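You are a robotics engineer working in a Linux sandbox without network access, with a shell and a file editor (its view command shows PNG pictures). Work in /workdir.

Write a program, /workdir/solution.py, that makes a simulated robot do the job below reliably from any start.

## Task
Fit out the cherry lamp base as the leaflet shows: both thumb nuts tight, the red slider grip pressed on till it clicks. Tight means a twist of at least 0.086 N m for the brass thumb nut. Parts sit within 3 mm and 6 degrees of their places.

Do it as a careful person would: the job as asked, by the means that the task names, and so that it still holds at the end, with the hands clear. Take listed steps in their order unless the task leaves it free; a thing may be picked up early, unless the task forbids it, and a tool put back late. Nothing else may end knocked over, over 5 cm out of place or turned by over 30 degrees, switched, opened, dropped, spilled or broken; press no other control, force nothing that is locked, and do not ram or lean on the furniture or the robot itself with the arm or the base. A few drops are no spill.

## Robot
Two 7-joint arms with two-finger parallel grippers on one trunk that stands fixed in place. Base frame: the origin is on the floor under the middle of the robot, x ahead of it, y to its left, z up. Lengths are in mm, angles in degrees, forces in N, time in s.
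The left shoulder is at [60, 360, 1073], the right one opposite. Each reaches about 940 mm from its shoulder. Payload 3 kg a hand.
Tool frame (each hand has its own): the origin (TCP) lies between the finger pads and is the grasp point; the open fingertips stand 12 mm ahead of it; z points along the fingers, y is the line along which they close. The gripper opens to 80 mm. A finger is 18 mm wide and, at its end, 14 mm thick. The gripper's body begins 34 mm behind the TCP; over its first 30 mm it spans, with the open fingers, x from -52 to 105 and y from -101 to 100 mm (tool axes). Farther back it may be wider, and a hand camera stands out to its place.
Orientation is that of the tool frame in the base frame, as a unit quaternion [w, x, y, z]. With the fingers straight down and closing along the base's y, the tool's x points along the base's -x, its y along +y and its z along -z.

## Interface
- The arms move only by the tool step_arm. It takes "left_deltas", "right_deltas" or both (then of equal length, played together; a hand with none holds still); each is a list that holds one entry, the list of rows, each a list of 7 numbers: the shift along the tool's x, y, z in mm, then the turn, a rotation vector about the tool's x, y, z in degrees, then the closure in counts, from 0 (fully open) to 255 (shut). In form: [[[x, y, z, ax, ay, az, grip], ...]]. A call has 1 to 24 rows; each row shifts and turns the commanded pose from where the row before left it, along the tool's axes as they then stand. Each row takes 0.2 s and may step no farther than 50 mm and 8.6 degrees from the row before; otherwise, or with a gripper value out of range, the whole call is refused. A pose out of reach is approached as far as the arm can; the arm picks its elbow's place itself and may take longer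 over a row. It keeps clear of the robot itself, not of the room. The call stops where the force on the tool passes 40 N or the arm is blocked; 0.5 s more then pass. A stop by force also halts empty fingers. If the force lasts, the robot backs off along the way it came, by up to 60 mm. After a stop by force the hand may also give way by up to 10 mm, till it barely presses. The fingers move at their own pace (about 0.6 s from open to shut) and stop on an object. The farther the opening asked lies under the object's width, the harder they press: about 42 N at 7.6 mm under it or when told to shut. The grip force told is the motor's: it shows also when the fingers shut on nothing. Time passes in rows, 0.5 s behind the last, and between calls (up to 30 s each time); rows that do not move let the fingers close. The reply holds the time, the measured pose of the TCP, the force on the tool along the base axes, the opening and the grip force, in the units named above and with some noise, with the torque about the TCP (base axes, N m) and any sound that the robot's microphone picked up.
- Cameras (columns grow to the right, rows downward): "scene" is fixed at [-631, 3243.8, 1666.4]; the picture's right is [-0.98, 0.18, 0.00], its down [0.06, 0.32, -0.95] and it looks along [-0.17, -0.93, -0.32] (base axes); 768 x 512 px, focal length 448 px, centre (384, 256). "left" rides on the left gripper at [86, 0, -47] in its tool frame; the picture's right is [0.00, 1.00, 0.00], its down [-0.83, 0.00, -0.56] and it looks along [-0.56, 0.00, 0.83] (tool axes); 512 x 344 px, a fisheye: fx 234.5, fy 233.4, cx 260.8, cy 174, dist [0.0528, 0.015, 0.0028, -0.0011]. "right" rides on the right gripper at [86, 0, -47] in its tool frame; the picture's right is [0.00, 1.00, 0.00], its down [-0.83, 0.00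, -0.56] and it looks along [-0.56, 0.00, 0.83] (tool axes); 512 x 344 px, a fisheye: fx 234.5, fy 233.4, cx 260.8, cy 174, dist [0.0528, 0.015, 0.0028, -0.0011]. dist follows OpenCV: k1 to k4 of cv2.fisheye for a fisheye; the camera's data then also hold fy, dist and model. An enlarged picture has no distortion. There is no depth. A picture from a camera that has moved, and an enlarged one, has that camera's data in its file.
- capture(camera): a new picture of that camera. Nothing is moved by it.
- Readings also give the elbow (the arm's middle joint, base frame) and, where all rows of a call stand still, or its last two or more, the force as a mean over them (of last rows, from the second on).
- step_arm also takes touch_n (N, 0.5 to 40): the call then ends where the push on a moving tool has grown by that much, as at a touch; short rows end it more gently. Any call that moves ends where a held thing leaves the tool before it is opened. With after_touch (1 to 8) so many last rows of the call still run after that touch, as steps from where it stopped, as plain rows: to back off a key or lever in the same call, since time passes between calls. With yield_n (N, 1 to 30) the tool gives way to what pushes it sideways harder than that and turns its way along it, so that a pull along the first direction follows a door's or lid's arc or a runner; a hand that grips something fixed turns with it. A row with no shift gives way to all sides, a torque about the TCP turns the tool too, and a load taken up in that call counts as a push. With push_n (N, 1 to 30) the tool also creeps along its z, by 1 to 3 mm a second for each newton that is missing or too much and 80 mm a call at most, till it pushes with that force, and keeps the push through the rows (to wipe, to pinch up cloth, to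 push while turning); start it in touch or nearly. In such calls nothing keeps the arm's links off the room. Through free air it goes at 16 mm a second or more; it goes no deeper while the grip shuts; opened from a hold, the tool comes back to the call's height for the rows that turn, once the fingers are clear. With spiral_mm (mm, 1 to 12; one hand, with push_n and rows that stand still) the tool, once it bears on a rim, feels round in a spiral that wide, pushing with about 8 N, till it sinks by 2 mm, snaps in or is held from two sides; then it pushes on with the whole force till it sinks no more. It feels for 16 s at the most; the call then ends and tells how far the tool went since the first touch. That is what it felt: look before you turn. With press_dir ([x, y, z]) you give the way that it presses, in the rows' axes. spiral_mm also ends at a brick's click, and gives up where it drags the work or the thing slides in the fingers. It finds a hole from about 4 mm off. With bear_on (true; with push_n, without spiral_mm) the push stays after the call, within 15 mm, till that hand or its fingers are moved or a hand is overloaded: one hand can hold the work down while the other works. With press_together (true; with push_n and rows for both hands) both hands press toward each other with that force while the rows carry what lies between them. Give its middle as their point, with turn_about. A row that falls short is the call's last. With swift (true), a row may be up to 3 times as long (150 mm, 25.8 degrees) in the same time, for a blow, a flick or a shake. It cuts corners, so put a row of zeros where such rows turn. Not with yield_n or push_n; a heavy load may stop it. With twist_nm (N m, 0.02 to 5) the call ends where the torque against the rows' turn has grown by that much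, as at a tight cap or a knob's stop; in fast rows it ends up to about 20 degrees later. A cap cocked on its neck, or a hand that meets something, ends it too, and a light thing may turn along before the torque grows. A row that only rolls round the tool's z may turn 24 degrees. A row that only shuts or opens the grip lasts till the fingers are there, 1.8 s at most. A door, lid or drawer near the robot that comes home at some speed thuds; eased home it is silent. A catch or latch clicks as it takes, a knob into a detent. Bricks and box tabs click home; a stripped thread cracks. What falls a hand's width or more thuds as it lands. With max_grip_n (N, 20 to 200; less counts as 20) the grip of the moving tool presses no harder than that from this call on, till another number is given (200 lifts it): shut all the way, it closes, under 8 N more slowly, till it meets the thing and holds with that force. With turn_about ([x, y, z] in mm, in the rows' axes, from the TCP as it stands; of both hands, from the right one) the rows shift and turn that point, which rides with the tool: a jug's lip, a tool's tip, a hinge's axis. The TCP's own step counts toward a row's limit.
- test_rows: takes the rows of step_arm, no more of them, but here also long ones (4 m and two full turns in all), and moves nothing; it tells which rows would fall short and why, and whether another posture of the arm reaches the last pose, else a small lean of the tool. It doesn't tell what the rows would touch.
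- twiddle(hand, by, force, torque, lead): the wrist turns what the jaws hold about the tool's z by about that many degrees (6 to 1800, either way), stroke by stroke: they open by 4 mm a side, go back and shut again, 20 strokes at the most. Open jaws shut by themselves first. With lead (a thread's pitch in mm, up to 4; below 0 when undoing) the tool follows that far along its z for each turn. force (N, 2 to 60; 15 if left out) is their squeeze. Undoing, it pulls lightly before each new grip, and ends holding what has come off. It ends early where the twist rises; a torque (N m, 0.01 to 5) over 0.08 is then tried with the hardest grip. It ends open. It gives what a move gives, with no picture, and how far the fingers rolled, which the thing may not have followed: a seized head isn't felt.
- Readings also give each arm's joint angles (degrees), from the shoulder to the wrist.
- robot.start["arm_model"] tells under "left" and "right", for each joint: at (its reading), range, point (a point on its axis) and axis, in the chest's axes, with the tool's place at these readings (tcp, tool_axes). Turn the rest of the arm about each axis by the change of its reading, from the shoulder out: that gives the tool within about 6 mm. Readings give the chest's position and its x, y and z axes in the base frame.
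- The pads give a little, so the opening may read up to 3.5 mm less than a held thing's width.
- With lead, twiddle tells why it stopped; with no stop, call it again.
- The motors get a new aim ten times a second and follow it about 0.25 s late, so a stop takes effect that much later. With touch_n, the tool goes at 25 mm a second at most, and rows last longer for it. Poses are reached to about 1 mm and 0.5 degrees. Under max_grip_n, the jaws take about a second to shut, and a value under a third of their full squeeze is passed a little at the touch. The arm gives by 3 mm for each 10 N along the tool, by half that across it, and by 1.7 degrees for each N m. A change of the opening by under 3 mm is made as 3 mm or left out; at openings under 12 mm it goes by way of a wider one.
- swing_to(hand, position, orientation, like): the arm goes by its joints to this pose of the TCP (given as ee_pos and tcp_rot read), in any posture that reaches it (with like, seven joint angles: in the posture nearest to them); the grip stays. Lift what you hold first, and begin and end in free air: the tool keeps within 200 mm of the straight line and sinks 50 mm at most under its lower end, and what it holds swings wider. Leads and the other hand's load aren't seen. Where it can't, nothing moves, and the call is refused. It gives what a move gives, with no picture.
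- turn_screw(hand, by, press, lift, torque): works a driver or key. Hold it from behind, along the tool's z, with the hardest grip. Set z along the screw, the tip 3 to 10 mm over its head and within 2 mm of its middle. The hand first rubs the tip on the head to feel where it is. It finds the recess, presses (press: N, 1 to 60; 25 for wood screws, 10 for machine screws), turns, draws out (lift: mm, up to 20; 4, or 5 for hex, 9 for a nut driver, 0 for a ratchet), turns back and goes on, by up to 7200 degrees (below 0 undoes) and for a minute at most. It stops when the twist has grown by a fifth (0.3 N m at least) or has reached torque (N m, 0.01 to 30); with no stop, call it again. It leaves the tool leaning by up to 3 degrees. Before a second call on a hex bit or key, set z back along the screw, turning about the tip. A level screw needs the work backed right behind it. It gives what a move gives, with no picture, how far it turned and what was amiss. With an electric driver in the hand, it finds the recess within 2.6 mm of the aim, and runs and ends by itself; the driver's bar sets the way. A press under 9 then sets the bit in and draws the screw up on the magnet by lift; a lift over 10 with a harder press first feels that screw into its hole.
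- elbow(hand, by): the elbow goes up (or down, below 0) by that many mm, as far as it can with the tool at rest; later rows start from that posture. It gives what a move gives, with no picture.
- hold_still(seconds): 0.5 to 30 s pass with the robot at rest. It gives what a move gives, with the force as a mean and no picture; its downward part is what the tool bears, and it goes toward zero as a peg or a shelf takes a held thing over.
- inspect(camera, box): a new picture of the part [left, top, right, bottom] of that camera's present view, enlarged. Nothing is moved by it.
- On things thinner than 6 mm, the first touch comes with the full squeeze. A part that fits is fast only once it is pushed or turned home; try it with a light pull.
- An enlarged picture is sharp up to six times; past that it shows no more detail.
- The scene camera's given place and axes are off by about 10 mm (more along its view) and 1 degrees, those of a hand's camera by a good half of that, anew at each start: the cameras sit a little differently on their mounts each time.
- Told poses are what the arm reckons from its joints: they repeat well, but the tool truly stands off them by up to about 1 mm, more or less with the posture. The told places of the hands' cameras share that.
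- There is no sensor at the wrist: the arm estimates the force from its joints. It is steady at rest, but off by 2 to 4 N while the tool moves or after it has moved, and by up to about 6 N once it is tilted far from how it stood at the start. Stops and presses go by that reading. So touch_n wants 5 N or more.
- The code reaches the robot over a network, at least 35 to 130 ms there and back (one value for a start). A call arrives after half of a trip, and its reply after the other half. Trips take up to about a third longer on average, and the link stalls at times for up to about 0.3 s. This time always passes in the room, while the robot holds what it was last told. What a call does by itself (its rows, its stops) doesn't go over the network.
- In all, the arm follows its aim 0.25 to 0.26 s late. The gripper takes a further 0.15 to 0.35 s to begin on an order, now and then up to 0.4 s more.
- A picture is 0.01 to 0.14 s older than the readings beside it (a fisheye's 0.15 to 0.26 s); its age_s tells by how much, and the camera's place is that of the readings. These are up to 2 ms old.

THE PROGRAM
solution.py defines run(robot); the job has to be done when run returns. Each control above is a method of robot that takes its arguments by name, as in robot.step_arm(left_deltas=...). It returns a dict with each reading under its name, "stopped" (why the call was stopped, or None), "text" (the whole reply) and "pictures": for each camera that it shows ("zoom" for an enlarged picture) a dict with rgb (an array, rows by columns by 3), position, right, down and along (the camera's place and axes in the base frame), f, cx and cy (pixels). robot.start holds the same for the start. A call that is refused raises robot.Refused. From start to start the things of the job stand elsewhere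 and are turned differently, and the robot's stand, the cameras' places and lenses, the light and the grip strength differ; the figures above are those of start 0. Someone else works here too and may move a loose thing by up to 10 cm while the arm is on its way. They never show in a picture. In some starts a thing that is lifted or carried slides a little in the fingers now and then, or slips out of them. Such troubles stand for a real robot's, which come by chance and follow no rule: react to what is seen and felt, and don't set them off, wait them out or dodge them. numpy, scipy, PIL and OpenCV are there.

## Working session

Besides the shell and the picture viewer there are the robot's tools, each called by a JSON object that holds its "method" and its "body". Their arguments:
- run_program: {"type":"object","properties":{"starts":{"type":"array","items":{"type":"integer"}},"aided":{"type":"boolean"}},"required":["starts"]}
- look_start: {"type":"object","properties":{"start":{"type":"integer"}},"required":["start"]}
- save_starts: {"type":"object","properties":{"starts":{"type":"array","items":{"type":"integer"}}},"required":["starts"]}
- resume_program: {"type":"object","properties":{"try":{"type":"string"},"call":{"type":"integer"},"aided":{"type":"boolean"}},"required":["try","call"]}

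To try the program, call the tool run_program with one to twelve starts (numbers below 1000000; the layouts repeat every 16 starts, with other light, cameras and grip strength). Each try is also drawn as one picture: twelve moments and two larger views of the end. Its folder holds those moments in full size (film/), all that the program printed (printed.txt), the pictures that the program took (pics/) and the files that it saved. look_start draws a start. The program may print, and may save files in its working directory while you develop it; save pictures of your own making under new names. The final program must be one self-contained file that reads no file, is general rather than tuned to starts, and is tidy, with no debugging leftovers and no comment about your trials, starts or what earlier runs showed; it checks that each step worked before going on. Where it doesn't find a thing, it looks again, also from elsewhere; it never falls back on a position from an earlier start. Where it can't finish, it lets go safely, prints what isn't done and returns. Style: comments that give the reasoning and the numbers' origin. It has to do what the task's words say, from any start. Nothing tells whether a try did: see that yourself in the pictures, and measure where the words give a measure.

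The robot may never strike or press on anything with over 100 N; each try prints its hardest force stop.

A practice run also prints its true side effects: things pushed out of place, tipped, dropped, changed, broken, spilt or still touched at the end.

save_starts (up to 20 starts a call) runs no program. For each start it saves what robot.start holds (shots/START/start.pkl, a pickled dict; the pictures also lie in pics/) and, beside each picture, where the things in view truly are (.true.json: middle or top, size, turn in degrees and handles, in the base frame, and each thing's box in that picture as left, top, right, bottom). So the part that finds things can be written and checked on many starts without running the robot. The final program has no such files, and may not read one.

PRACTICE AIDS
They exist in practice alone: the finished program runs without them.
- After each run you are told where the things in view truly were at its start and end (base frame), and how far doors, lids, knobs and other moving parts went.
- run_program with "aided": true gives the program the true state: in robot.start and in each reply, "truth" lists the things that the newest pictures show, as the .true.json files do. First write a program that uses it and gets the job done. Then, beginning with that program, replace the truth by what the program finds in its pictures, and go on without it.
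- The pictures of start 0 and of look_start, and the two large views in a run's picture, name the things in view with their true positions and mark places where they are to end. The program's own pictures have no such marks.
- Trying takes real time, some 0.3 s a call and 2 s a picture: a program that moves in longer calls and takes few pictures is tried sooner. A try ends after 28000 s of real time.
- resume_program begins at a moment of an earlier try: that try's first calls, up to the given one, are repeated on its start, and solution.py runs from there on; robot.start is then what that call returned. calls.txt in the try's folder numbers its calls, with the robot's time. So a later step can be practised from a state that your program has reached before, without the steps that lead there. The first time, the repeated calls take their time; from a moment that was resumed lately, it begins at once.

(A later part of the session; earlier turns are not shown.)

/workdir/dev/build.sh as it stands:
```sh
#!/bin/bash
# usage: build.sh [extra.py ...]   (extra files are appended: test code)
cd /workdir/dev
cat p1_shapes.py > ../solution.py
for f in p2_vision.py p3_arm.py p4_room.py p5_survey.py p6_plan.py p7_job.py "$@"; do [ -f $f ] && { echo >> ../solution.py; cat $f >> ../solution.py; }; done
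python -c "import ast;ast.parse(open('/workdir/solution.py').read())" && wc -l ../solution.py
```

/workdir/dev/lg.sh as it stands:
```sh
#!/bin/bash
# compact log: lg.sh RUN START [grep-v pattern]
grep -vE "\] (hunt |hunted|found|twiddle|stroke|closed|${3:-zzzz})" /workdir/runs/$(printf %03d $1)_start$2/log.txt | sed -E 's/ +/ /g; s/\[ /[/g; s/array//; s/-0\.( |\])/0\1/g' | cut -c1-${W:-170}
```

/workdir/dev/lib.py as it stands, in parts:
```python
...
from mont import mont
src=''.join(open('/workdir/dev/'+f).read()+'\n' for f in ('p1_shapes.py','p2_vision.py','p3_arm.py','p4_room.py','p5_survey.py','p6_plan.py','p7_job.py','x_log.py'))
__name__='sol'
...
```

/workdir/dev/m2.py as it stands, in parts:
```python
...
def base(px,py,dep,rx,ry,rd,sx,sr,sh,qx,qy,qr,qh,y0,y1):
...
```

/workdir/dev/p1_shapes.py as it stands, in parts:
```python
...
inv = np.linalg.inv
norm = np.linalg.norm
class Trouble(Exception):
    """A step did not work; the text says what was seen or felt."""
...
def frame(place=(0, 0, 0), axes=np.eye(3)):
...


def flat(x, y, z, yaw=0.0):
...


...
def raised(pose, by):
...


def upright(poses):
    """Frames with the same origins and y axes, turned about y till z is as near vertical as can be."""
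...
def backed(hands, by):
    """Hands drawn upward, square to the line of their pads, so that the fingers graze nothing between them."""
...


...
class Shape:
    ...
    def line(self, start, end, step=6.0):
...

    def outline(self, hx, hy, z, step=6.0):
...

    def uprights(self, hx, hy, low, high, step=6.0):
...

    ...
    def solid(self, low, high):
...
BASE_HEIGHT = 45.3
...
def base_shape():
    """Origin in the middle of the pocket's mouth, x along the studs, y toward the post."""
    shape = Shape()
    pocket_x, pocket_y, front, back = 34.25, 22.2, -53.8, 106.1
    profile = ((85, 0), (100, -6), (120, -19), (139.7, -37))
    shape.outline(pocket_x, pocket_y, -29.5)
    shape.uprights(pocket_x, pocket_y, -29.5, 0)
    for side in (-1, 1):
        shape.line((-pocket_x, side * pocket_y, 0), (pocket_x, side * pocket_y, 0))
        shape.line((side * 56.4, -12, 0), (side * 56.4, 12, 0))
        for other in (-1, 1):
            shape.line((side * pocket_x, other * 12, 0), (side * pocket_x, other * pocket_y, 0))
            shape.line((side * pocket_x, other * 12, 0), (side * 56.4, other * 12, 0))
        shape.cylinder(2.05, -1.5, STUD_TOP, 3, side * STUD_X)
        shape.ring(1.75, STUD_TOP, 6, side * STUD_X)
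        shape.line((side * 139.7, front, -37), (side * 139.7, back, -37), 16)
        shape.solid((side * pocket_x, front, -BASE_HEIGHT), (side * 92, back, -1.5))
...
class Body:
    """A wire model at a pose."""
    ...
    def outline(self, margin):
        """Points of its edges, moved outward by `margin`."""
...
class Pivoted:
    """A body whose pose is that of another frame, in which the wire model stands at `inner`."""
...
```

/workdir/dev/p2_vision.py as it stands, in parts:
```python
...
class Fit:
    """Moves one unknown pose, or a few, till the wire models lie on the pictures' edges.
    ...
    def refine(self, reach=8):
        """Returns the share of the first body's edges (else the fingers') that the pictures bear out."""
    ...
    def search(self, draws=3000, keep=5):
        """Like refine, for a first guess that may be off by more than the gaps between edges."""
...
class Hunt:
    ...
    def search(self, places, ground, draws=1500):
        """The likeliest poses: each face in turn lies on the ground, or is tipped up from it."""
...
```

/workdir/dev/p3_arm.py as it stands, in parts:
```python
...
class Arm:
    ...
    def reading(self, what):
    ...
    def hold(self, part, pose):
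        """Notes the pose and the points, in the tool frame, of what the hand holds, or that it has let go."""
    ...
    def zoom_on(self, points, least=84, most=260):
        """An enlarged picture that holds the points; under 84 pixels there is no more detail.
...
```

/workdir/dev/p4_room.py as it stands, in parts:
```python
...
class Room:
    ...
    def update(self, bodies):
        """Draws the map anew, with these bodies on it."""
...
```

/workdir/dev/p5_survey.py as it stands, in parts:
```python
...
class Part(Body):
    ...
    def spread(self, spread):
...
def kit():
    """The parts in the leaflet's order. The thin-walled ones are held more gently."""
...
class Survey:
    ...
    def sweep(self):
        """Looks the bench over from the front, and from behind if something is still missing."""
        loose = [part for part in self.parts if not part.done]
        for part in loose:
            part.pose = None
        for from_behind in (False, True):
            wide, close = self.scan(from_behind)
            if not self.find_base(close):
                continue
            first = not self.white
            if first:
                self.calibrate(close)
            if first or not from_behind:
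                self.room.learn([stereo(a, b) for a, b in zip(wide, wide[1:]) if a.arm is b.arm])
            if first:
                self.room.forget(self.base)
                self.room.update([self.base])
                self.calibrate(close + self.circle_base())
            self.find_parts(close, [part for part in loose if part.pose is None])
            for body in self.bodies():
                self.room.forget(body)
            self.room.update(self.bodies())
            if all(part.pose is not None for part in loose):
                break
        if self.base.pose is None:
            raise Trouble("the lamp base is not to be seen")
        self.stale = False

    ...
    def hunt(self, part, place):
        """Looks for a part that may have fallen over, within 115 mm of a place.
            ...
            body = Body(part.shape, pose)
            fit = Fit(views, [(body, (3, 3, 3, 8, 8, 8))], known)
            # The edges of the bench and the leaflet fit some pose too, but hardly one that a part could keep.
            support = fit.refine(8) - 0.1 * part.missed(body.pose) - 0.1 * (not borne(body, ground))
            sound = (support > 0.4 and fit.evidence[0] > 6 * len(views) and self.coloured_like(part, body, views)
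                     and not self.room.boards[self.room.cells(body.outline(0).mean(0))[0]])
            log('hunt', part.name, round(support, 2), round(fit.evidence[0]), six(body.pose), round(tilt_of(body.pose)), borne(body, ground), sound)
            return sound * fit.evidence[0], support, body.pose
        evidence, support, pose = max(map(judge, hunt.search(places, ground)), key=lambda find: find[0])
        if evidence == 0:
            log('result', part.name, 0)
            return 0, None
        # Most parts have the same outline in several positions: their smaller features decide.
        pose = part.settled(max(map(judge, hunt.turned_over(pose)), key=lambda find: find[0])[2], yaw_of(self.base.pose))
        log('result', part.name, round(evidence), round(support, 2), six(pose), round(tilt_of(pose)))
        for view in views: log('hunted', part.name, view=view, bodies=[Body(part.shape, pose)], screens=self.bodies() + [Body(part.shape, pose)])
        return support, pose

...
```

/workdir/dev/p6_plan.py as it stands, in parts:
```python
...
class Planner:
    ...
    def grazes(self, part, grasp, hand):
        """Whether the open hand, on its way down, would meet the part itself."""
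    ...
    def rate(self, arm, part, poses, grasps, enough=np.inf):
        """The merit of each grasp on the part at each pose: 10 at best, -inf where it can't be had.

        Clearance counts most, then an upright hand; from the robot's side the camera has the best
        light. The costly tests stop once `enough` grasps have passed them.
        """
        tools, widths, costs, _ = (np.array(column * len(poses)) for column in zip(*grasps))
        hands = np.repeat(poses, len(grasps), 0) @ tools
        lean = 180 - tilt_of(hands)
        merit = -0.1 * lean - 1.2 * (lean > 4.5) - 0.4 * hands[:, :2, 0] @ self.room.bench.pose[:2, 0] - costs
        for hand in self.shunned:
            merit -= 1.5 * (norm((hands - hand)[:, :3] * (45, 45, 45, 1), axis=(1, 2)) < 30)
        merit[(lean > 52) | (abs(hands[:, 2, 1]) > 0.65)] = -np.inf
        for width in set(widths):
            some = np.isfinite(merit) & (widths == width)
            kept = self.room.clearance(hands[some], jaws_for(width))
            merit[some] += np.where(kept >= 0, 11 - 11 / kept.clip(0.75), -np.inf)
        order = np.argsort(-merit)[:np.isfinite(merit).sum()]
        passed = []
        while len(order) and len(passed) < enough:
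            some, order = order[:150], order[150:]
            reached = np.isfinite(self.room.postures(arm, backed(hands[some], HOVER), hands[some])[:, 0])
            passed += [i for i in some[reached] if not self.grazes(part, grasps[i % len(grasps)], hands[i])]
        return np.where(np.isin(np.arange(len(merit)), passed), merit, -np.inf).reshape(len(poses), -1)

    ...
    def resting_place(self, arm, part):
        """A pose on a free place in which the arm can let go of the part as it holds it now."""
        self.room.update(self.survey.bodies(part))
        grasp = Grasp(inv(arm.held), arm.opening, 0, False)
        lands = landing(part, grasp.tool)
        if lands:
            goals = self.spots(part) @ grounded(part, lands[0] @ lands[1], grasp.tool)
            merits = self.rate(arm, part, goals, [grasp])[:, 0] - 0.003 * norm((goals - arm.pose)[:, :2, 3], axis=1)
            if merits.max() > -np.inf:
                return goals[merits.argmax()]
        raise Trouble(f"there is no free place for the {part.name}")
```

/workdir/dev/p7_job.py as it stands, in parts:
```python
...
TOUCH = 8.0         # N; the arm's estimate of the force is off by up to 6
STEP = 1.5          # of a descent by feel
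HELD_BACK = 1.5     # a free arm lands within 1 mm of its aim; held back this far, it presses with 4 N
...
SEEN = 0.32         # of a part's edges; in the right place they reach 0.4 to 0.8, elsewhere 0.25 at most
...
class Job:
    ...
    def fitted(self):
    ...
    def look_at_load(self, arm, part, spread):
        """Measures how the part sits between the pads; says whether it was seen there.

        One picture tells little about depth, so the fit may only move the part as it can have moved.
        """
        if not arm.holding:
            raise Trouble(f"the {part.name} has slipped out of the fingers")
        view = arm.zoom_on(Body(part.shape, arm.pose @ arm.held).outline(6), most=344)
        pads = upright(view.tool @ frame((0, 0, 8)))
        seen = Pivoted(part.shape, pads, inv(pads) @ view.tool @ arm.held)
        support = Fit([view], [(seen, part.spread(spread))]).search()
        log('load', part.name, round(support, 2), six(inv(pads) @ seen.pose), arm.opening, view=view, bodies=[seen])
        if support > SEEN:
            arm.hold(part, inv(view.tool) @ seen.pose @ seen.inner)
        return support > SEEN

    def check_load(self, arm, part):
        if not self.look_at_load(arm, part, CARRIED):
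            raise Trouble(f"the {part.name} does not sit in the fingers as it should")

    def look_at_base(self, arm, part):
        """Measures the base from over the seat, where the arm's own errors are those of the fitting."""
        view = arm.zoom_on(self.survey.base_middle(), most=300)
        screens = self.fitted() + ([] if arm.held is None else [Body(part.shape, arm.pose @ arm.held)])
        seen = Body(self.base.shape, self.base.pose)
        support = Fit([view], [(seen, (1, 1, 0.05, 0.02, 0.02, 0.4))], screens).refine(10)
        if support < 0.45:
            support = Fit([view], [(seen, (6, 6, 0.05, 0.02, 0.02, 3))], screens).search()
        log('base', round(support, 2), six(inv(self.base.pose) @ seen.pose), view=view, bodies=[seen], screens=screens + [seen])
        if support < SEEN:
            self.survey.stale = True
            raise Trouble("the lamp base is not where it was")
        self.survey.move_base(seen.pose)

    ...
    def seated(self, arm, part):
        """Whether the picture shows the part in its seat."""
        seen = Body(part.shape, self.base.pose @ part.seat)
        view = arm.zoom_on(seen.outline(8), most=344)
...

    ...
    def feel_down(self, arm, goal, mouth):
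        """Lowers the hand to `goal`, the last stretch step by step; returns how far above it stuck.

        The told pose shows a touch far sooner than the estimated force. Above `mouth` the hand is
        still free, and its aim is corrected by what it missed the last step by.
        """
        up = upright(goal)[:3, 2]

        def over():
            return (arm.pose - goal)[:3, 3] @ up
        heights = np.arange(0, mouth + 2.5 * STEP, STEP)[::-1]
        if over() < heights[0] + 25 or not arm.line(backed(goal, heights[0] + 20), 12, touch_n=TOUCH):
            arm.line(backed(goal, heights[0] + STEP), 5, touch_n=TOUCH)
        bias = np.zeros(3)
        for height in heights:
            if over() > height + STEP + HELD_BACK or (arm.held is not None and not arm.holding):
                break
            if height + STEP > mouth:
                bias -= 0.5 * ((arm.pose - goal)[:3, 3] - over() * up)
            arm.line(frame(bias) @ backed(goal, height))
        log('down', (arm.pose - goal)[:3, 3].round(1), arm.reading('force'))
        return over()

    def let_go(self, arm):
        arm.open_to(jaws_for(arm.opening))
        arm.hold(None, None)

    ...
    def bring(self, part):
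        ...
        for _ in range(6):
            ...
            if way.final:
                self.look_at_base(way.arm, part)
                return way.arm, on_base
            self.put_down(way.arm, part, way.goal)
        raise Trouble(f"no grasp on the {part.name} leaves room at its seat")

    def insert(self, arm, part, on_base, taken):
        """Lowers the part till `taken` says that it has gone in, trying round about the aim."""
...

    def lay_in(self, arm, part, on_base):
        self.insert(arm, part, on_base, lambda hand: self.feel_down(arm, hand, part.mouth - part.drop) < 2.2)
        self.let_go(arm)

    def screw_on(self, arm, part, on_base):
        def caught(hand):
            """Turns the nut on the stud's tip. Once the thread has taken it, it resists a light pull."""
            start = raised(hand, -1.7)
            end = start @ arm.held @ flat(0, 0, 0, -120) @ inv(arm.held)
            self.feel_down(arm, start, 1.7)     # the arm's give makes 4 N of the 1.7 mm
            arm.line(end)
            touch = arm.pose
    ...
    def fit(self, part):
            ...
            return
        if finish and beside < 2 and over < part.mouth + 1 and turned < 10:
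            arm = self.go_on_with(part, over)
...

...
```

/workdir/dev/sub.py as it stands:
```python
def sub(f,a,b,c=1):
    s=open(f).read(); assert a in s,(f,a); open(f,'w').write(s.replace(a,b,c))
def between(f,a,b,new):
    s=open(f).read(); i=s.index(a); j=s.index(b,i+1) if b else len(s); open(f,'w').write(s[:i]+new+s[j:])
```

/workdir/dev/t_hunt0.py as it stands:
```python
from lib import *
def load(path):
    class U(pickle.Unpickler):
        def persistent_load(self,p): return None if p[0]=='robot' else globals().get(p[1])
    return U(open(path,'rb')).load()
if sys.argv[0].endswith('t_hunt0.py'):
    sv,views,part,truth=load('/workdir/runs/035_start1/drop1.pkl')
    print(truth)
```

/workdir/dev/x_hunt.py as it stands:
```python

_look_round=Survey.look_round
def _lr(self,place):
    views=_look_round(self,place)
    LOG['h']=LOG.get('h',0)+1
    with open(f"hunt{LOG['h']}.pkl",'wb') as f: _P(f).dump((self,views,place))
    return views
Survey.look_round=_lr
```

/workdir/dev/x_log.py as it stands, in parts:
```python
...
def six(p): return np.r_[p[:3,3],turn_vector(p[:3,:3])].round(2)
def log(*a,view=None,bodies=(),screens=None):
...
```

View /workdir/dev/v.png

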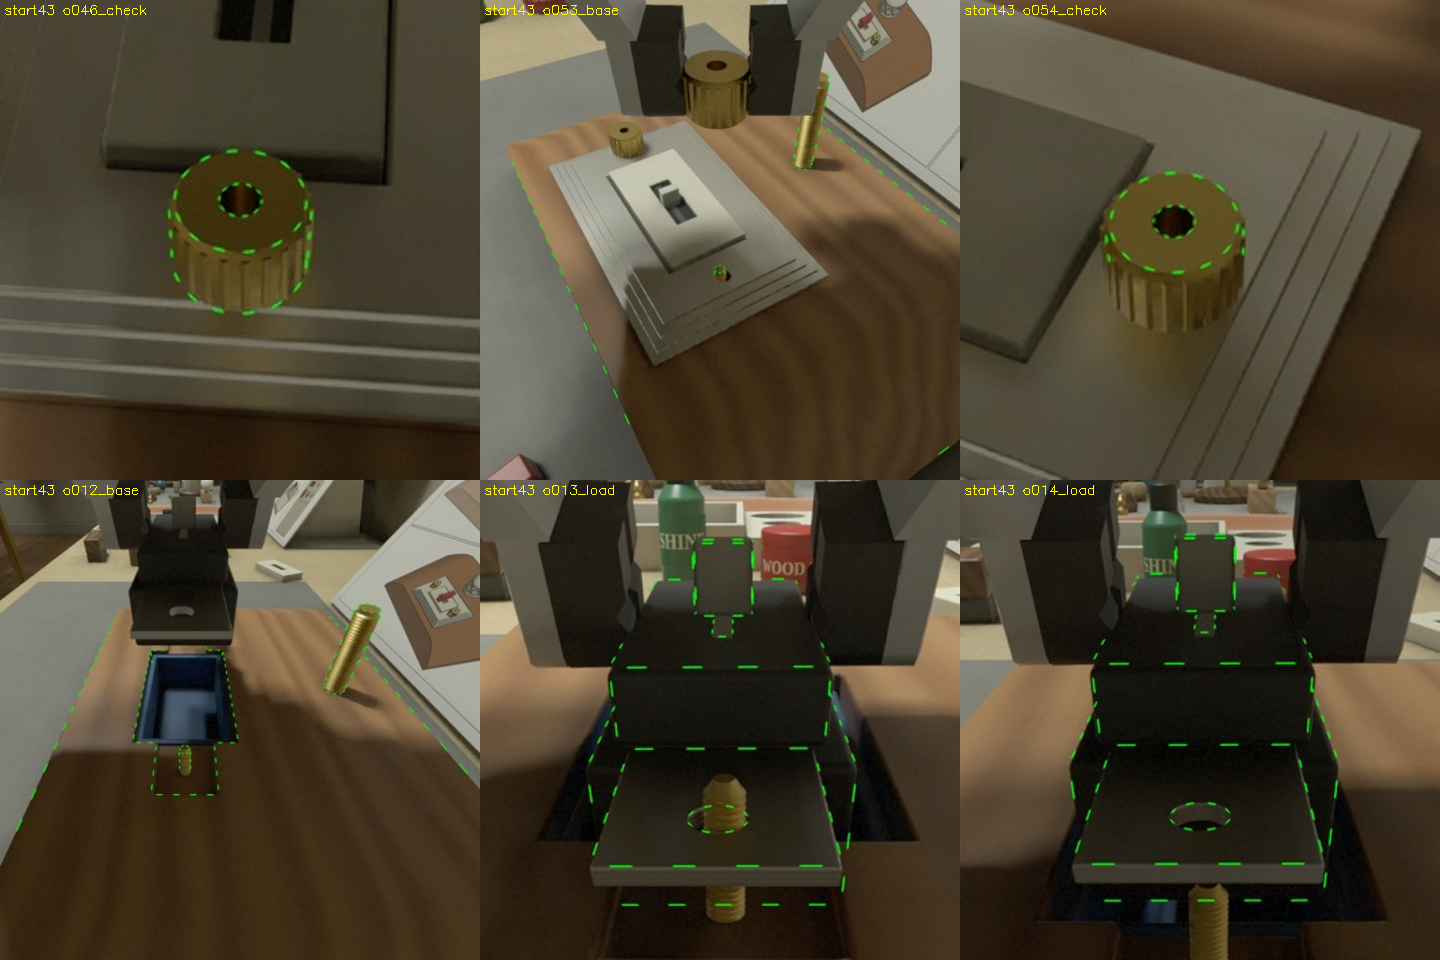

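```bash
cd /workdir/dev; cat > /tmp/e2.py <<'E'
import sys; sys.path.insert(0,'/workdir/dev')
from sub import *
f='p7_job.py'
between(f,'''        One picture tells little about depth''','''    def check_load''','''        One picture tells little about depth, so the fit may only move the part as it is likely to have
        moved. A shift along the pads as well is believed if that fits clearly better.
        """
        if not arm.holding:
            raise Trouble(f"the {part.name} has slipped out of the fingers")
        view = arm.zoom_on(Body(part.shape, arm.pose @ arm.held).outline(6), most=344)
        pads = upright(view.tool @ frame((0, 0, 8)))
        fits = []
        for along, doubt in ((spread[0], 0), (4, 0.08)):
            seen = Pivoted(part.shape, pads, inv(pads) @ view.tool @ arm.held)
            fits.append((Fit([view], [(seen, part.spread((along, *spread[1:])))]).search() - doubt, seen))
        support, seen = max(fits, key=lambda fit: fit[0])
        log('load', part.name, round(support, 2), six(inv(pads) @ seen.pose), arm.opening, 'WIDE' if seen is fits[1][1] else 'w', round(fits[1][0] + 0.08 - fits[0][0], 2), six(inv(pads) @ fits[1][1].pose)[[0, 2]], view=view, bodies=[seen])
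        if support > SEEN:
            arm.hold(part, inv(view.tool) @ seen.pose @ seen.inner)
        return support > SEEN

''')
sub(f,'''        support = Fit([view], [(seen, (1, 1, 0.05, 0.02, 0.02, 0.4))], screens).refine(10)
''','''        support = Fit([view], [(seen, (1.5, 1.5, 0.05, 0.02, 0.02, 0.6))], screens).search()
''')
sub(f,'''        """Whether the picture shows the part in its seat."""
''','''        """Whether the pictures show the part in its seat; fitting it may have shifted the light base."""
        self.look_at_base(arm, part)
''')
sub(f,'''        screens = self.fitted() + ([] if arm.held is None else [Body(part.shape, arm.pose @ arm.held)])
''','''        screens = [*self.fitted(), Body(part.shape, self.base.pose @ part.seat if arm.held is None else arm.pose @ arm.held)]
''')
between(f,'''        The told pose shows a touch far sooner''','''    def let_go''','''        The told pose shows a touch far sooner than the estimated force. Above `mouth` the hand is
        still free, and its aim is corrected by what it missed the last step by.
        """
        up = upright(goal)[:3, 2]

        def miss(height):
            return (arm.pose - backed(goal, height))[:3, 3]
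        heights = np.arange(0, mouth + 2.5 * STEP, STEP)[::-1]
        if miss(heights[0]) @ up < 25 or not arm.line(backed(goal, heights[0] + 20), 12, touch_n=TOUCH):
            arm.line(backed(goal, heights[0] + STEP), 5, touch_n=TOUCH)
        bias, lags = np.zeros(3), []
        for height in heights:
            missed, free = miss(height + STEP), height + STEP > mouth
            lags.append(round(missed @ up, 1))
            if missed @ up - free * bias @ up > HELD_BACK * (1 + free) or (arm.held is not None and not arm.holding):
                break
            bias -= 0.5 * free * missed
            arm.line(frame(bias) @ backed(goal, height))
        log('down', miss(0).round(1), arm.reading('force'), *lags)
        return miss(0) @ up

''')
sub(f,"self.feel_down(arm, hand, part.mouth - part.drop) < 2.2)","self.feel_down(arm, hand, part.mouth - part.drop) < 4)")
sub(f,'''    def lay_in(self, arm, part, on_base):
''','''    def lay_in(self, arm, part, on_base):
        """A part that catches on anything does so 8 mm or more over its seat."""
''')
sub(f,'''        part.pose = None
        if part.name == "thumb nut":''','''        self.look_at_base(way.arm, part)
        part.pose = None
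        if part.name == "thumb nut":''')
sub(f,"finish and beside < 2 and","finish and beside < 4 and")
f='p6_plan.py'
sub(f,"passed += [i for i in some[reached] if not self.grazes(part, grasps[i % len(grasps)], hands[i])]","passed += [i for i in some[reached] if not (part and self.grazes(part, grasps[i % len(grasps)], hands[i]))]")
sub(f,"merits = self.rate(arm, part, goals, [grasp])[:, 0] - 0.003 * norm((goals - arm.pose)","merits = self.rate(arm, None, goals, [grasp])[:, 0] - 0.003 * norm((goals - arm.pose)")
sub(f,'''light. The costly tests stop once `enough` grasps have passed them.''','''light. The costly tests stop once `enough` grasps have passed them. No `part` is given where
        the hand holds it already.''')
f='p1_shapes.py'
sub(f,'''    shape.uprights(pocket_x, pocket_y, -29.5, 0)
''','''    shape.uprights(pocket_x, pocket_y, -29.5, 0)
    shape.solid((-pocket_x, -pocket_y, -BASE_HEIGHT), (pocket_x, pocket_y, -30))
''')
f='p5_survey.py'
sub(f,'''        evidence, support, pose = max(map(judge, hunt.search(places, ground)), key=lambda find: find[0])
''','''        # The part may also have fallen into its seat, where its edges run along those of the base.
        poses = hunt.search(places, ground) + [self.base.pose @ part.seat]
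        evidence, support, pose = max(map(judge, poses), key=lambda find: find[0])
''')
E
python /tmp/e2.py; cat > t10.py <<'E'
from t_hunt0 import *
sv,views,place=load(sys.argv[1])
for old,new in zip(sv.parts,kit()):
    keep={k:getattr(old,k) for k in ('pose','done','misses','left_at')}; old.__dict__.update(new.__dict__); old.__dict__.update(keep)
sv.base.shape=base_shape(); sv.look_round=lambda p:views
part=[p for p in sv.parts if not p.done][0]
sv.hunt.__func__.__globals__['log']=lambda *a,**k:print(*a) if a[0]!='hunted' else None
print(sv.hunt(part,place)[0])
E
python t10.py ../runs/038_start34/hunt1.pkl | tail -10
```

```text
hunt pocket liner 0.21 -8 [ 780.74 -161.58  792.34  118.97 -112.09   13.93] 161 True False
hunt pocket liner 0.56 86 [ 785.08 -234.46  756.48   -1.08    0.83  -82.78] 1 True True
hunt pocket liner 0.7 67 [ 785.81 -234.72  784.53 -132.86  118.45   -4.88] 176 True True
hunt pocket liner 0.56 86 [ 785.08 -234.49  756.5    -1.12    0.82  -82.76] 1 True True
hunt pocket liner 0.28 7 [ 783.   -221.36  773.76   63.12   74.25  -63.68] 91 True False
hunt pocket liner 0.29 8 [ 786.65 -247.12  773.26  -63.3   -71.22  -63.26] 89 True False
hunt pocket liner 0.3 10 [ 770.94 -235.86  770.77  -76.99   67.86  -60.71] 96 True False
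hunt pocket liner 0.28 7 [ 797.59 -232.31  768.45   69.26  -59.9   -65.6 ] 85 True False
result pocket liner 86 0.56 [ 785.37 -234.42  756.5     0.      0.    -82.77] 0
0.5606624249805356
```

```bash
cd /workdir/dev; python - <<'E'
from sub import *
f='p7_job.py'
sub(f,'''            start = raised(hand, -1.7)
            end = start @ arm.held @ flat(0, 0, 0, -120) @ inv(arm.held)
            self.feel_down(arm, start, 1.7)     # the arm's give makes 4 N of the 1.7 mm
''','''            self.feel_down(arm, raised(hand, -1.7), 1.7)        # the arm's give makes 4 N of the 1.7 mm
            end = arm.aim @ arm.held @ flat(0, 0, 0, -120) @ inv(arm.held)
''')
E
./build.sh x_log.py x_hunt.py; sed -i 's/(hunt |hunted|found|twiddle|stroke|closed|/(hunt |hunted|found|stroke|closed|/' lg.sh
```

```text
2263 ../solution.py
```

{"method": "run_program", "body": {"starts": [34,43,44,47,48,49,51,52]}}

```text
start 34: the program ran to its end; ended at 1284 s after 858 calls; force stops 0; side effects: none; picture: runs/039_start34/film.png
truly, at the start (base frame, mm): cherry lamp base middle [811.0, -231.0, 785.0], turned -83.0 degrees; pocket liner middle [844.0, 46.0, 753.0], turned 101.0 degrees; dimmer module middle [623.0, 6.0, 760.0], turned 74.0 degrees; dimmer insert middle [589.0, -130.0, 745.0], turned -35.0 degrees; stepped switch plate middle [792.0, -462.0, 756.0], turned 0.0 degrees; pierced dome middle [568.0, -324.0, 758.0], turned 24.0 degrees; brass thumb nut middle [639.0, -194.0, 745.0], turned 15.0 degrees; brass thumb nut middle [656.0, -454.0, 745.0], turned -132.0 degrees; slider grip middle [625.0, -496.0, 746.0], turned 99.0 degrees; dusting brush middle [662.0, 110.0, 775.0], turned -90.0 degrees; small buffing block middle [587.0, 150.0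, 758.0], turned -84.0 degrees; filler wax stick middle [652.0, 170.0, 771.0], turned -90.0 degrees; sealed polish flask middle [712.0, 165.0, 776.0], turned -90.0 degrees; sealed wax pot middle [787.0, 160.0, 757.0], turned -90.0 degrees
truly, at the end (base frame, mm): cherry lamp base middle [818.0, -235.0, 785.0], turned -84.0 degrees; pocket liner middle [792.0, -238.0, 769.0], turned -84.0 degrees; dimmer module middle [792.0, -238.0, 783.0], turned -84.0 degrees; dimmer insert middle [792.0, -239.0, 791.0], turned -84.0 degrees; stepped switch plate middle [793.0, -239.0, 790.0], turned -84.0 degrees; pierced dome middle [868.0, -230.0, 804.0], turned 30.0 degrees; brass thumb nut middle [797.0, -284.0, 799.0], turned 46.0 degrees; brass thumb nut middle [787.0, -192.0, 799.0], turned -93.0 degrees
Setback: the switch plate has slipped out of the fingers.
Setback: the slider grip does not go into its place.
Setback: the slider grip does not go into its place.
The lamp base is fitted out.

start 43: the program ran to its end; ended at 1094 s after 629 calls; force stops 0; side effects: none; picture: runs/039_start43/film.png
truly, at the start (base frame, mm): cherry lamp base middle [772.0, -190.0, 785.0], turned -90.0 degrees; pocket liner middle [761.0, 131.0, 753.0], turned 176.0 degrees; dimmer module middle [771.0, 15.0, 760.0], turned -143.0 degrees; dimmer insert middle [880.0, 117.0, 745.0], turned -66.0 degrees; stepped switch plate middle [792.0, -412.0, 756.0], turned 0.0 degrees; pierced dome middle [613.0, -343.0, 758.0], turned -161.0 degrees; brass thumb nut middle [602.0, -178.0, 745.0], turned 70.0 degrees; brass thumb nut middle [885.0, -322.0, 745.0], turned 45.0 degrees; slider grip middle [636.0, -253.0, 746.0], turned -78.0 degrees; dusting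 brush middle [662.0, 160.0, 775.0], turned -90.0 degrees; filler wax stick middle [652.0, 220.0, 771.0], turned -90.0 degrees; small buffing block middle [587.0, 200.0, 758.0], turned -84.0 degrees; sealed polish flask middle [712.0, 215.0, 776.0], turned -90.0 degrees; sealed wax pot middle [787.0, 210.0, 757.0], turned -90.0 degrees; care caddy middle [711.0, 375.0, 755.0], turned -90.0 degrees
truly, at the end (base frame, mm): cherry lamp base middle [769.0, -190.0, 785.0], turned -90.0 degrees; pocket liner middle [743.0, -189.0, 769.0], turned -90.0 degrees; dimmer module middle [743.0, -190.0, 783.0], turned -89.0 degrees; dimmer insert middle [742.0, -191.0, 791.0], turned 90.0 degrees; stepped switch plate middle [742.0, -190.0, 790.0], turned -90.0 degrees; pierced dome middle [820.0, -189.0, 804.0], turned -161.0 degrees; brass thumb nut middle [743.0, -144.0, 799.0], turned 118.0 degrees; brass thumb nut middle [743.0, -236.0, 799.0], turned 74.0 degrees; slider grip middle [743.0, -190.0, 804.0], turned -89.0 degrees
Setback: the fingers closed to 0.0 mm on the pocket liner, not to 42.6.
The lamp base is fitted out.

start 44: the program ran to its end; ended at 1077 s after 585 calls; force stops 0; side effects: none; picture: runs/039_start44/film.png
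truly, at the start (base frame, mm): cherry lamp base middle [750.0, -203.0, 785.0], turned -84.0 degrees; pocket liner middle [714.0, 90.0, 753.0], turned 65.0 degrees; dimmer module middle [591.0, 68.0, 760.0], turned 79.0 degrees; dimmer insert middle [879.0, 103.0, 745.0], turned 126.0 degrees; stepped switch plate middle [791.0, -415.0, 756.0], turned -4.0 degrees; pierced dome middle [585.0, -275.0, 758.0], turned 42.0 degrees; brass thumb nut middle [589.0, -19.0, 745.0], turned 100.0 degrees; brass thumb nut middle [754.0, -484.0, 745.0], turned -73.0 degrees; slider grip middle [850.0, -32.0, 746.0], turned 84.0 degrees; dusting brush middle [662.0, 160.0, 775.0], turned -90.0 degrees; filler wax stick middle [652.0, 220.0, 771.0], turned -90.0 degrees; sealed polish flask middle [712.0, 215.0, 776.0], turned -90.0 degrees; small buffing block middle [587.0, 200.0, 758.0], turned -84.0 degrees; sealed wax pot middle [787.0, 210.0, 757.0], turned -90.0 degrees; care caddy middle [711.0, 375.0, 755.0], turned -90.0 degrees
truly, at the end (base frame, mm): cherry lamp base middle [749.0, -204.0, 785.0], turned -84.0 degrees; pocket liner middle [723.0, -206.0, 769.0], turned 96.0 degrees; dimmer module middle [723.0, -207.0, 783.0], turned -83.0 degrees; dimmer insert middle [724.0, -206.0, 791.0], turned -84.0 degrees; stepped switch plate middle [723.0, -206.0, 790.0], turned -84.0 degrees; pierced dome middle [799.0, -198.0, 804.0], turned 49.0 degrees; brass thumb nut middle [718.0, -161.0, 799.0], turned 164.0 degrees; brass thumb nut middle [728.0, -252.0, 799.0], turned 73.0 degrees; slider grip middle [723.0, -207.0, 804.0], turned -84.0 degrees
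The lamp base is fitted out.

start 47: the program ran to its end; ended at 1131 s after 609 calls; force stops 0; side effects: none; picture: runs/039_start47/film.png
truly, at the start (base frame, mm): cherry lamp base middle [772.0, -163.0, 785.0], turned -90.0 degrees; pocket liner middle [719.0, 83.0, 753.0], turned -172.0 degrees; dimmer module middle [603.0, 86.0, 760.0], turned -168.0 degrees; dimmer insert middle [586.0, -177.0, 745.0], turned 46.0 degrees; stepped switch plate middle [792.0, -412.0, 756.0], turned 0.0 degrees; pierced dome middle [607.0, -321.0, 758.0], turned 137.0 degrees; brass thumb nut middle [897.0, -281.0, 745.0], turned -118.0 degrees; slider grip middle [658.0, -122.0, 746.0], turned -74.0 degrees; small buffing block middle [587.0, 200.0, 758.0], turned -84.0 degrees; dusting brush middle [662.0, 160.0, 775.0], turned -90.0 degrees; filler wax stick middle [652.0, 220.0, 771.0], turned -90.0 degrees; sealed polish flask middle [712.0, 215.0, 776.0], turned -90.0 degrees; sealed wax pot middle [787.0, 210.0, 757.0], turned -90.0 degrees
truly, at the end (base frame, mm): cherry lamp base middle [771.0, -163.0, 785.0], turned -90.0 degrees; pocket liner middle [745.0, -163.0, 769.0], turned 90.0 degrees; dimmer module middle [744.0, -164.0, 783.0], turned 90.0 degrees; dimmer insert middle [745.0, -163.0, 791.0], turned -90.0 degrees; stepped switch plate middle [745.0, -164.0, 790.0], turned -90.0 degrees; pierced dome middle [821.0, -164.0, 804.0], turned 137.0 degrees; brass thumb nut middle [745.0, -117.0, 799.0], turned -22.0 degrees; brass thumb nut middle [745.0, -209.0, 799.0], turned 136.0 degrees; slider grip middle [744.0, -164.0, 804.0], turned -89.0 degrees
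Setback: the fingers landed 9 mm too high at the pocket liner.
The lamp base is fitted out.

start 48: the program ran to its end; ended at 1201 s after 733 calls; force stops 0; side effects: none; picture: runs/039_start48/film.png
truly, at the start (base frame, mm): cherry lamp base middle [742.0, -187.0, 785.0], turned -95.0 degrees; pocket liner middle [785.0, 135.0, 753.0], turned 161.0 degrees; dimmer module middle [673.0, 109.0, 760.0], turned 5.0 degrees; dimmer insert middle [632.0, 46.0, 745.0], turned 11.0 degrees; stepped switch plate middle [790.0, -407.0, 756.0], turned -2.0 degrees; pierced dome middle [568.0, -483.0, 758.0], turned -151.0 degrees; brass thumb nut middle [695.0, 16.0, 745.0], turned 157.0 degrees; brass thumb nut middle [543.0, -110.0, 745.0], turned -111.0 degrees; slider grip middle [609.0, -392.0, 746.0], turned -12.0 degrees; dusting brush middle [662.0, 160.0, 775.0], turned -90.0 degrees; small buffing block middle [587.0, 200.0, 758.0], turned -84.0 degrees; filler wax stick middle [652.0, 220.0, 771.0], turned -90.0 degrees; sealed polish flask middle [712.0, 215.0, 776.0], turned -90.0 degrees; sealed wax pot middle [787.0, 210.0, 757.0], turned -90.0 degrees
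truly, at the end (base frame, mm): cherry lamp base middle [740.0, -187.0, 785.0], turned -94.0 degrees; dimmer module middle [714.0, -185.0, 783.0], turned -94.0 degrees; dimmer insert middle [715.0, -186.0, 791.0], turned 86.0 degrees; stepped switch plate middle [715.0, -186.0, 790.0], turned 85.0 degrees; pierced dome middle [791.0, -191.0, 804.0], turned -65.0 degrees; brass thumb nut middle [718.0, -139.0, 799.0], turned -109.0 degrees; brass thumb nut middle [710.0, -231.0, 799.0], turned -71.0 degrees; slider grip middle [714.0, -185.0, 804.0], turned 86.0 degrees
Setback: no hand has the room and the reach to take the thumb nut.
The lamp base is fitted out.

start 49: the program ran to its end; ended at 916 s after 523 calls; force stops 0; side effects: none; picture: runs/039_start49/film.png
truly, at the start (base frame, mm): cherry lamp base middle [785.0, -172.0, 785.0], turned -99.0 degrees; pocket liner middle [630.0, -115.0, 753.0], turned -169.0 degrees; dimmer module middle [790.0, 17.0, 760.0], turned -2.0 degrees; dimmer insert middle [632.0, 72.0, 745.0], turned -55.0 degrees; stepped switch plate middle [792.0, -412.0, 756.0], turned 0.0 degrees; pierced dome middle [561.0, -325.0, 758.0], turned -21.0 degrees; brass thumb nut middle [623.0, -442.0, 745.0], turned 168.0 degrees; brass thumb nut middle [696.0, -431.0, 745.0], turned 127.0 degrees; slider grip middle [642.0, -260.0, 746.0], turned 43.0 degrees; small buffing block middle [587.0, 200.0, 758.0], turned -84.0 degrees; dusting brush middle [662.0, 160.0, 775.0], turned -90.0 degrees; filler wax stick middle [652.0, 220.0, 771.0], turned -90.0 degrees; sealed polish flask middle [712.0, 215.0, 776.0], turned -90.0 degrees; sealed wax pot middle [787.0, 210.0, 757.0], turned -90.0 degrees
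truly, at the end (base frame, mm): cherry lamp base middle [782.0, -172.0, 785.0], turned -99.0 degrees; pocket liner middle [756.0, -168.0, 769.0], turned -99.0 degrees; dimmer module middle [756.0, -169.0, 783.0], turned 81.0 degrees; dimmer insert middle [757.0, -168.0, 791.0], turned 81.0 degrees; stepped switch plate middle [757.0, -168.0, 790.0], turned 81.0 degrees; pierced dome middle [832.0, -180.0, 804.0], turned -14.0 degrees; brass thumb nut middle [749.0, -213.0, 799.0], turned 176.0 degrees; slider grip middle [756.0, -169.0, 804.0], turned 81.0 degrees
Setback: the thumb nut does not sit in the fingers as it should.
The lamp base is fitted out.

start 51: the program ran to its end; ended at 1109 s after 551 calls; force stops 0; side effects: none; picture: runs/039_start51/film.png
truly, at the start (base frame, mm): cherry lamp base middle [781.0, -205.0, 785.0], turned -94.0 degrees; pocket liner middle [794.0, 48.0, 753.0], turned -131.0 degrees; dimmer module middle [595.0, 8.0, 760.0], turned 175.0 degrees; dimmer insert middle [535.0, -186.0, 745.0], turned 95.0 degrees; stepped switch plate middle [793.0, -417.0, 756.0], turned 0.0 degrees; pierced dome middle [605.0, -309.0, 758.0], turned -127.0 degrees; brass thumb nut middle [644.0, -76.0, 745.0], turned -41.0 degrees; slider grip middle [724.0, 146.0, 746.0], turned 41.0 degrees
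truly, at the end (base frame, mm): cherry lamp base middle [779.0, -205.0, 785.0], turned -95.0 degrees; pocket liner middle [753.0, -202.0, 769.0], turned 86.0 degrees; dimmer module middle [753.0, -203.0, 783.0], turned 85.0 degrees; dimmer insert middle [753.0, -203.0, 791.0], turned -95.0 degrees; stepped switch plate middle [753.0, -203.0, 790.0], turned 85.0 degrees; pierced dome middle [829.0, -208.0, 804.0], turned -136.0 degrees; brass thumb nut middle [749.0, -248.0, 799.0], turned -150.0 degrees; brass thumb nut middle [757.0, -156.0, 799.0], turned -8.0 degrees; slider grip middle [753.0, -203.0, 804.0], turned -95.0 degrees
Setback: the right hand was stopped on its way up: stopped in row 3 (right hand): the held thing left the tool; the commanded pose is now the measured one.
Setback: the fingers closed to 0.0 mm on the dimmer insert, not to 34.4.
The lamp base is fitted out.

start 52: the program ran to its end; ended at 915 s after 481 calls; force stops 0; side effects: none; picture: runs/039_start52/film.png
truly, at the start (base frame, mm): cherry lamp base middle [771.0, -186.0, 785.0], turned -103.0 degrees; pocket liner middle [824.0, 137.0, 753.0], turned -16.0 degrees; dimmer module middle [719.0, 9.0, 760.0], turned -6.0 degrees; dimmer insert middle [607.0, -73.0, 745.0], turned -116.0 degrees; stepped switch plate middle [792.0, -412.0, 756.0], turned 0.0 degrees; pierced dome middle [670.0, -417.0, 758.0], turned -154.0 degrees; brass thumb nut middle [575.0, -203.0, 745.0], turned 10.0 degrees; brass thumb nut middle [876.0, -422.0, 745.0], turned 148.0 degrees; slider grip middle [611.0, 12.0, 746.0], turned 75.0 degrees; dusting brush middle [662.0, 160.0, 775.0], turned -90.0 degrees; filler wax stick middle [652.0, 220.0, 771.0], turned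 -90.0 degrees; sealed polish flask middle [712.0, 215.0, 776.0], turned -90.0 degrees; small buffing block middle [587.0, 200.0, 758.0], turned -84.0 degrees; sealed wax pot middle [787.0, 210.0, 757.0], turned -90.0 degrees; care caddy middle [711.0, 375.0, 755.0], turned -90.0 degrees
truly, at the end (base frame, mm): cherry lamp base middle [770.0, -187.0, 785.0], turned -103.0 degrees; pocket liner middle [744.0, -180.0, 769.0], turned 77.0 degrees; dimmer module middle [743.0, -181.0, 783.0], turned 77.0 degrees; dimmer insert middle [744.0, -181.0, 791.0], turned -105.0 degrees; stepped switch plate middle [744.0, -181.0, 790.0], turned 75.0 degrees; pierced dome middle [818.0, -198.0, 804.0], turned -152.0 degrees; brass thumb nut middle [755.0, -136.0, 799.0], turned 54.0 degrees; brass thumb nut middle [734.0, -226.0, 799.0], turned -165.0 degrees; slider grip middle [743.0, -181.0, 804.0], turned 77.0 degrees
The lamp base is fitted out.
```

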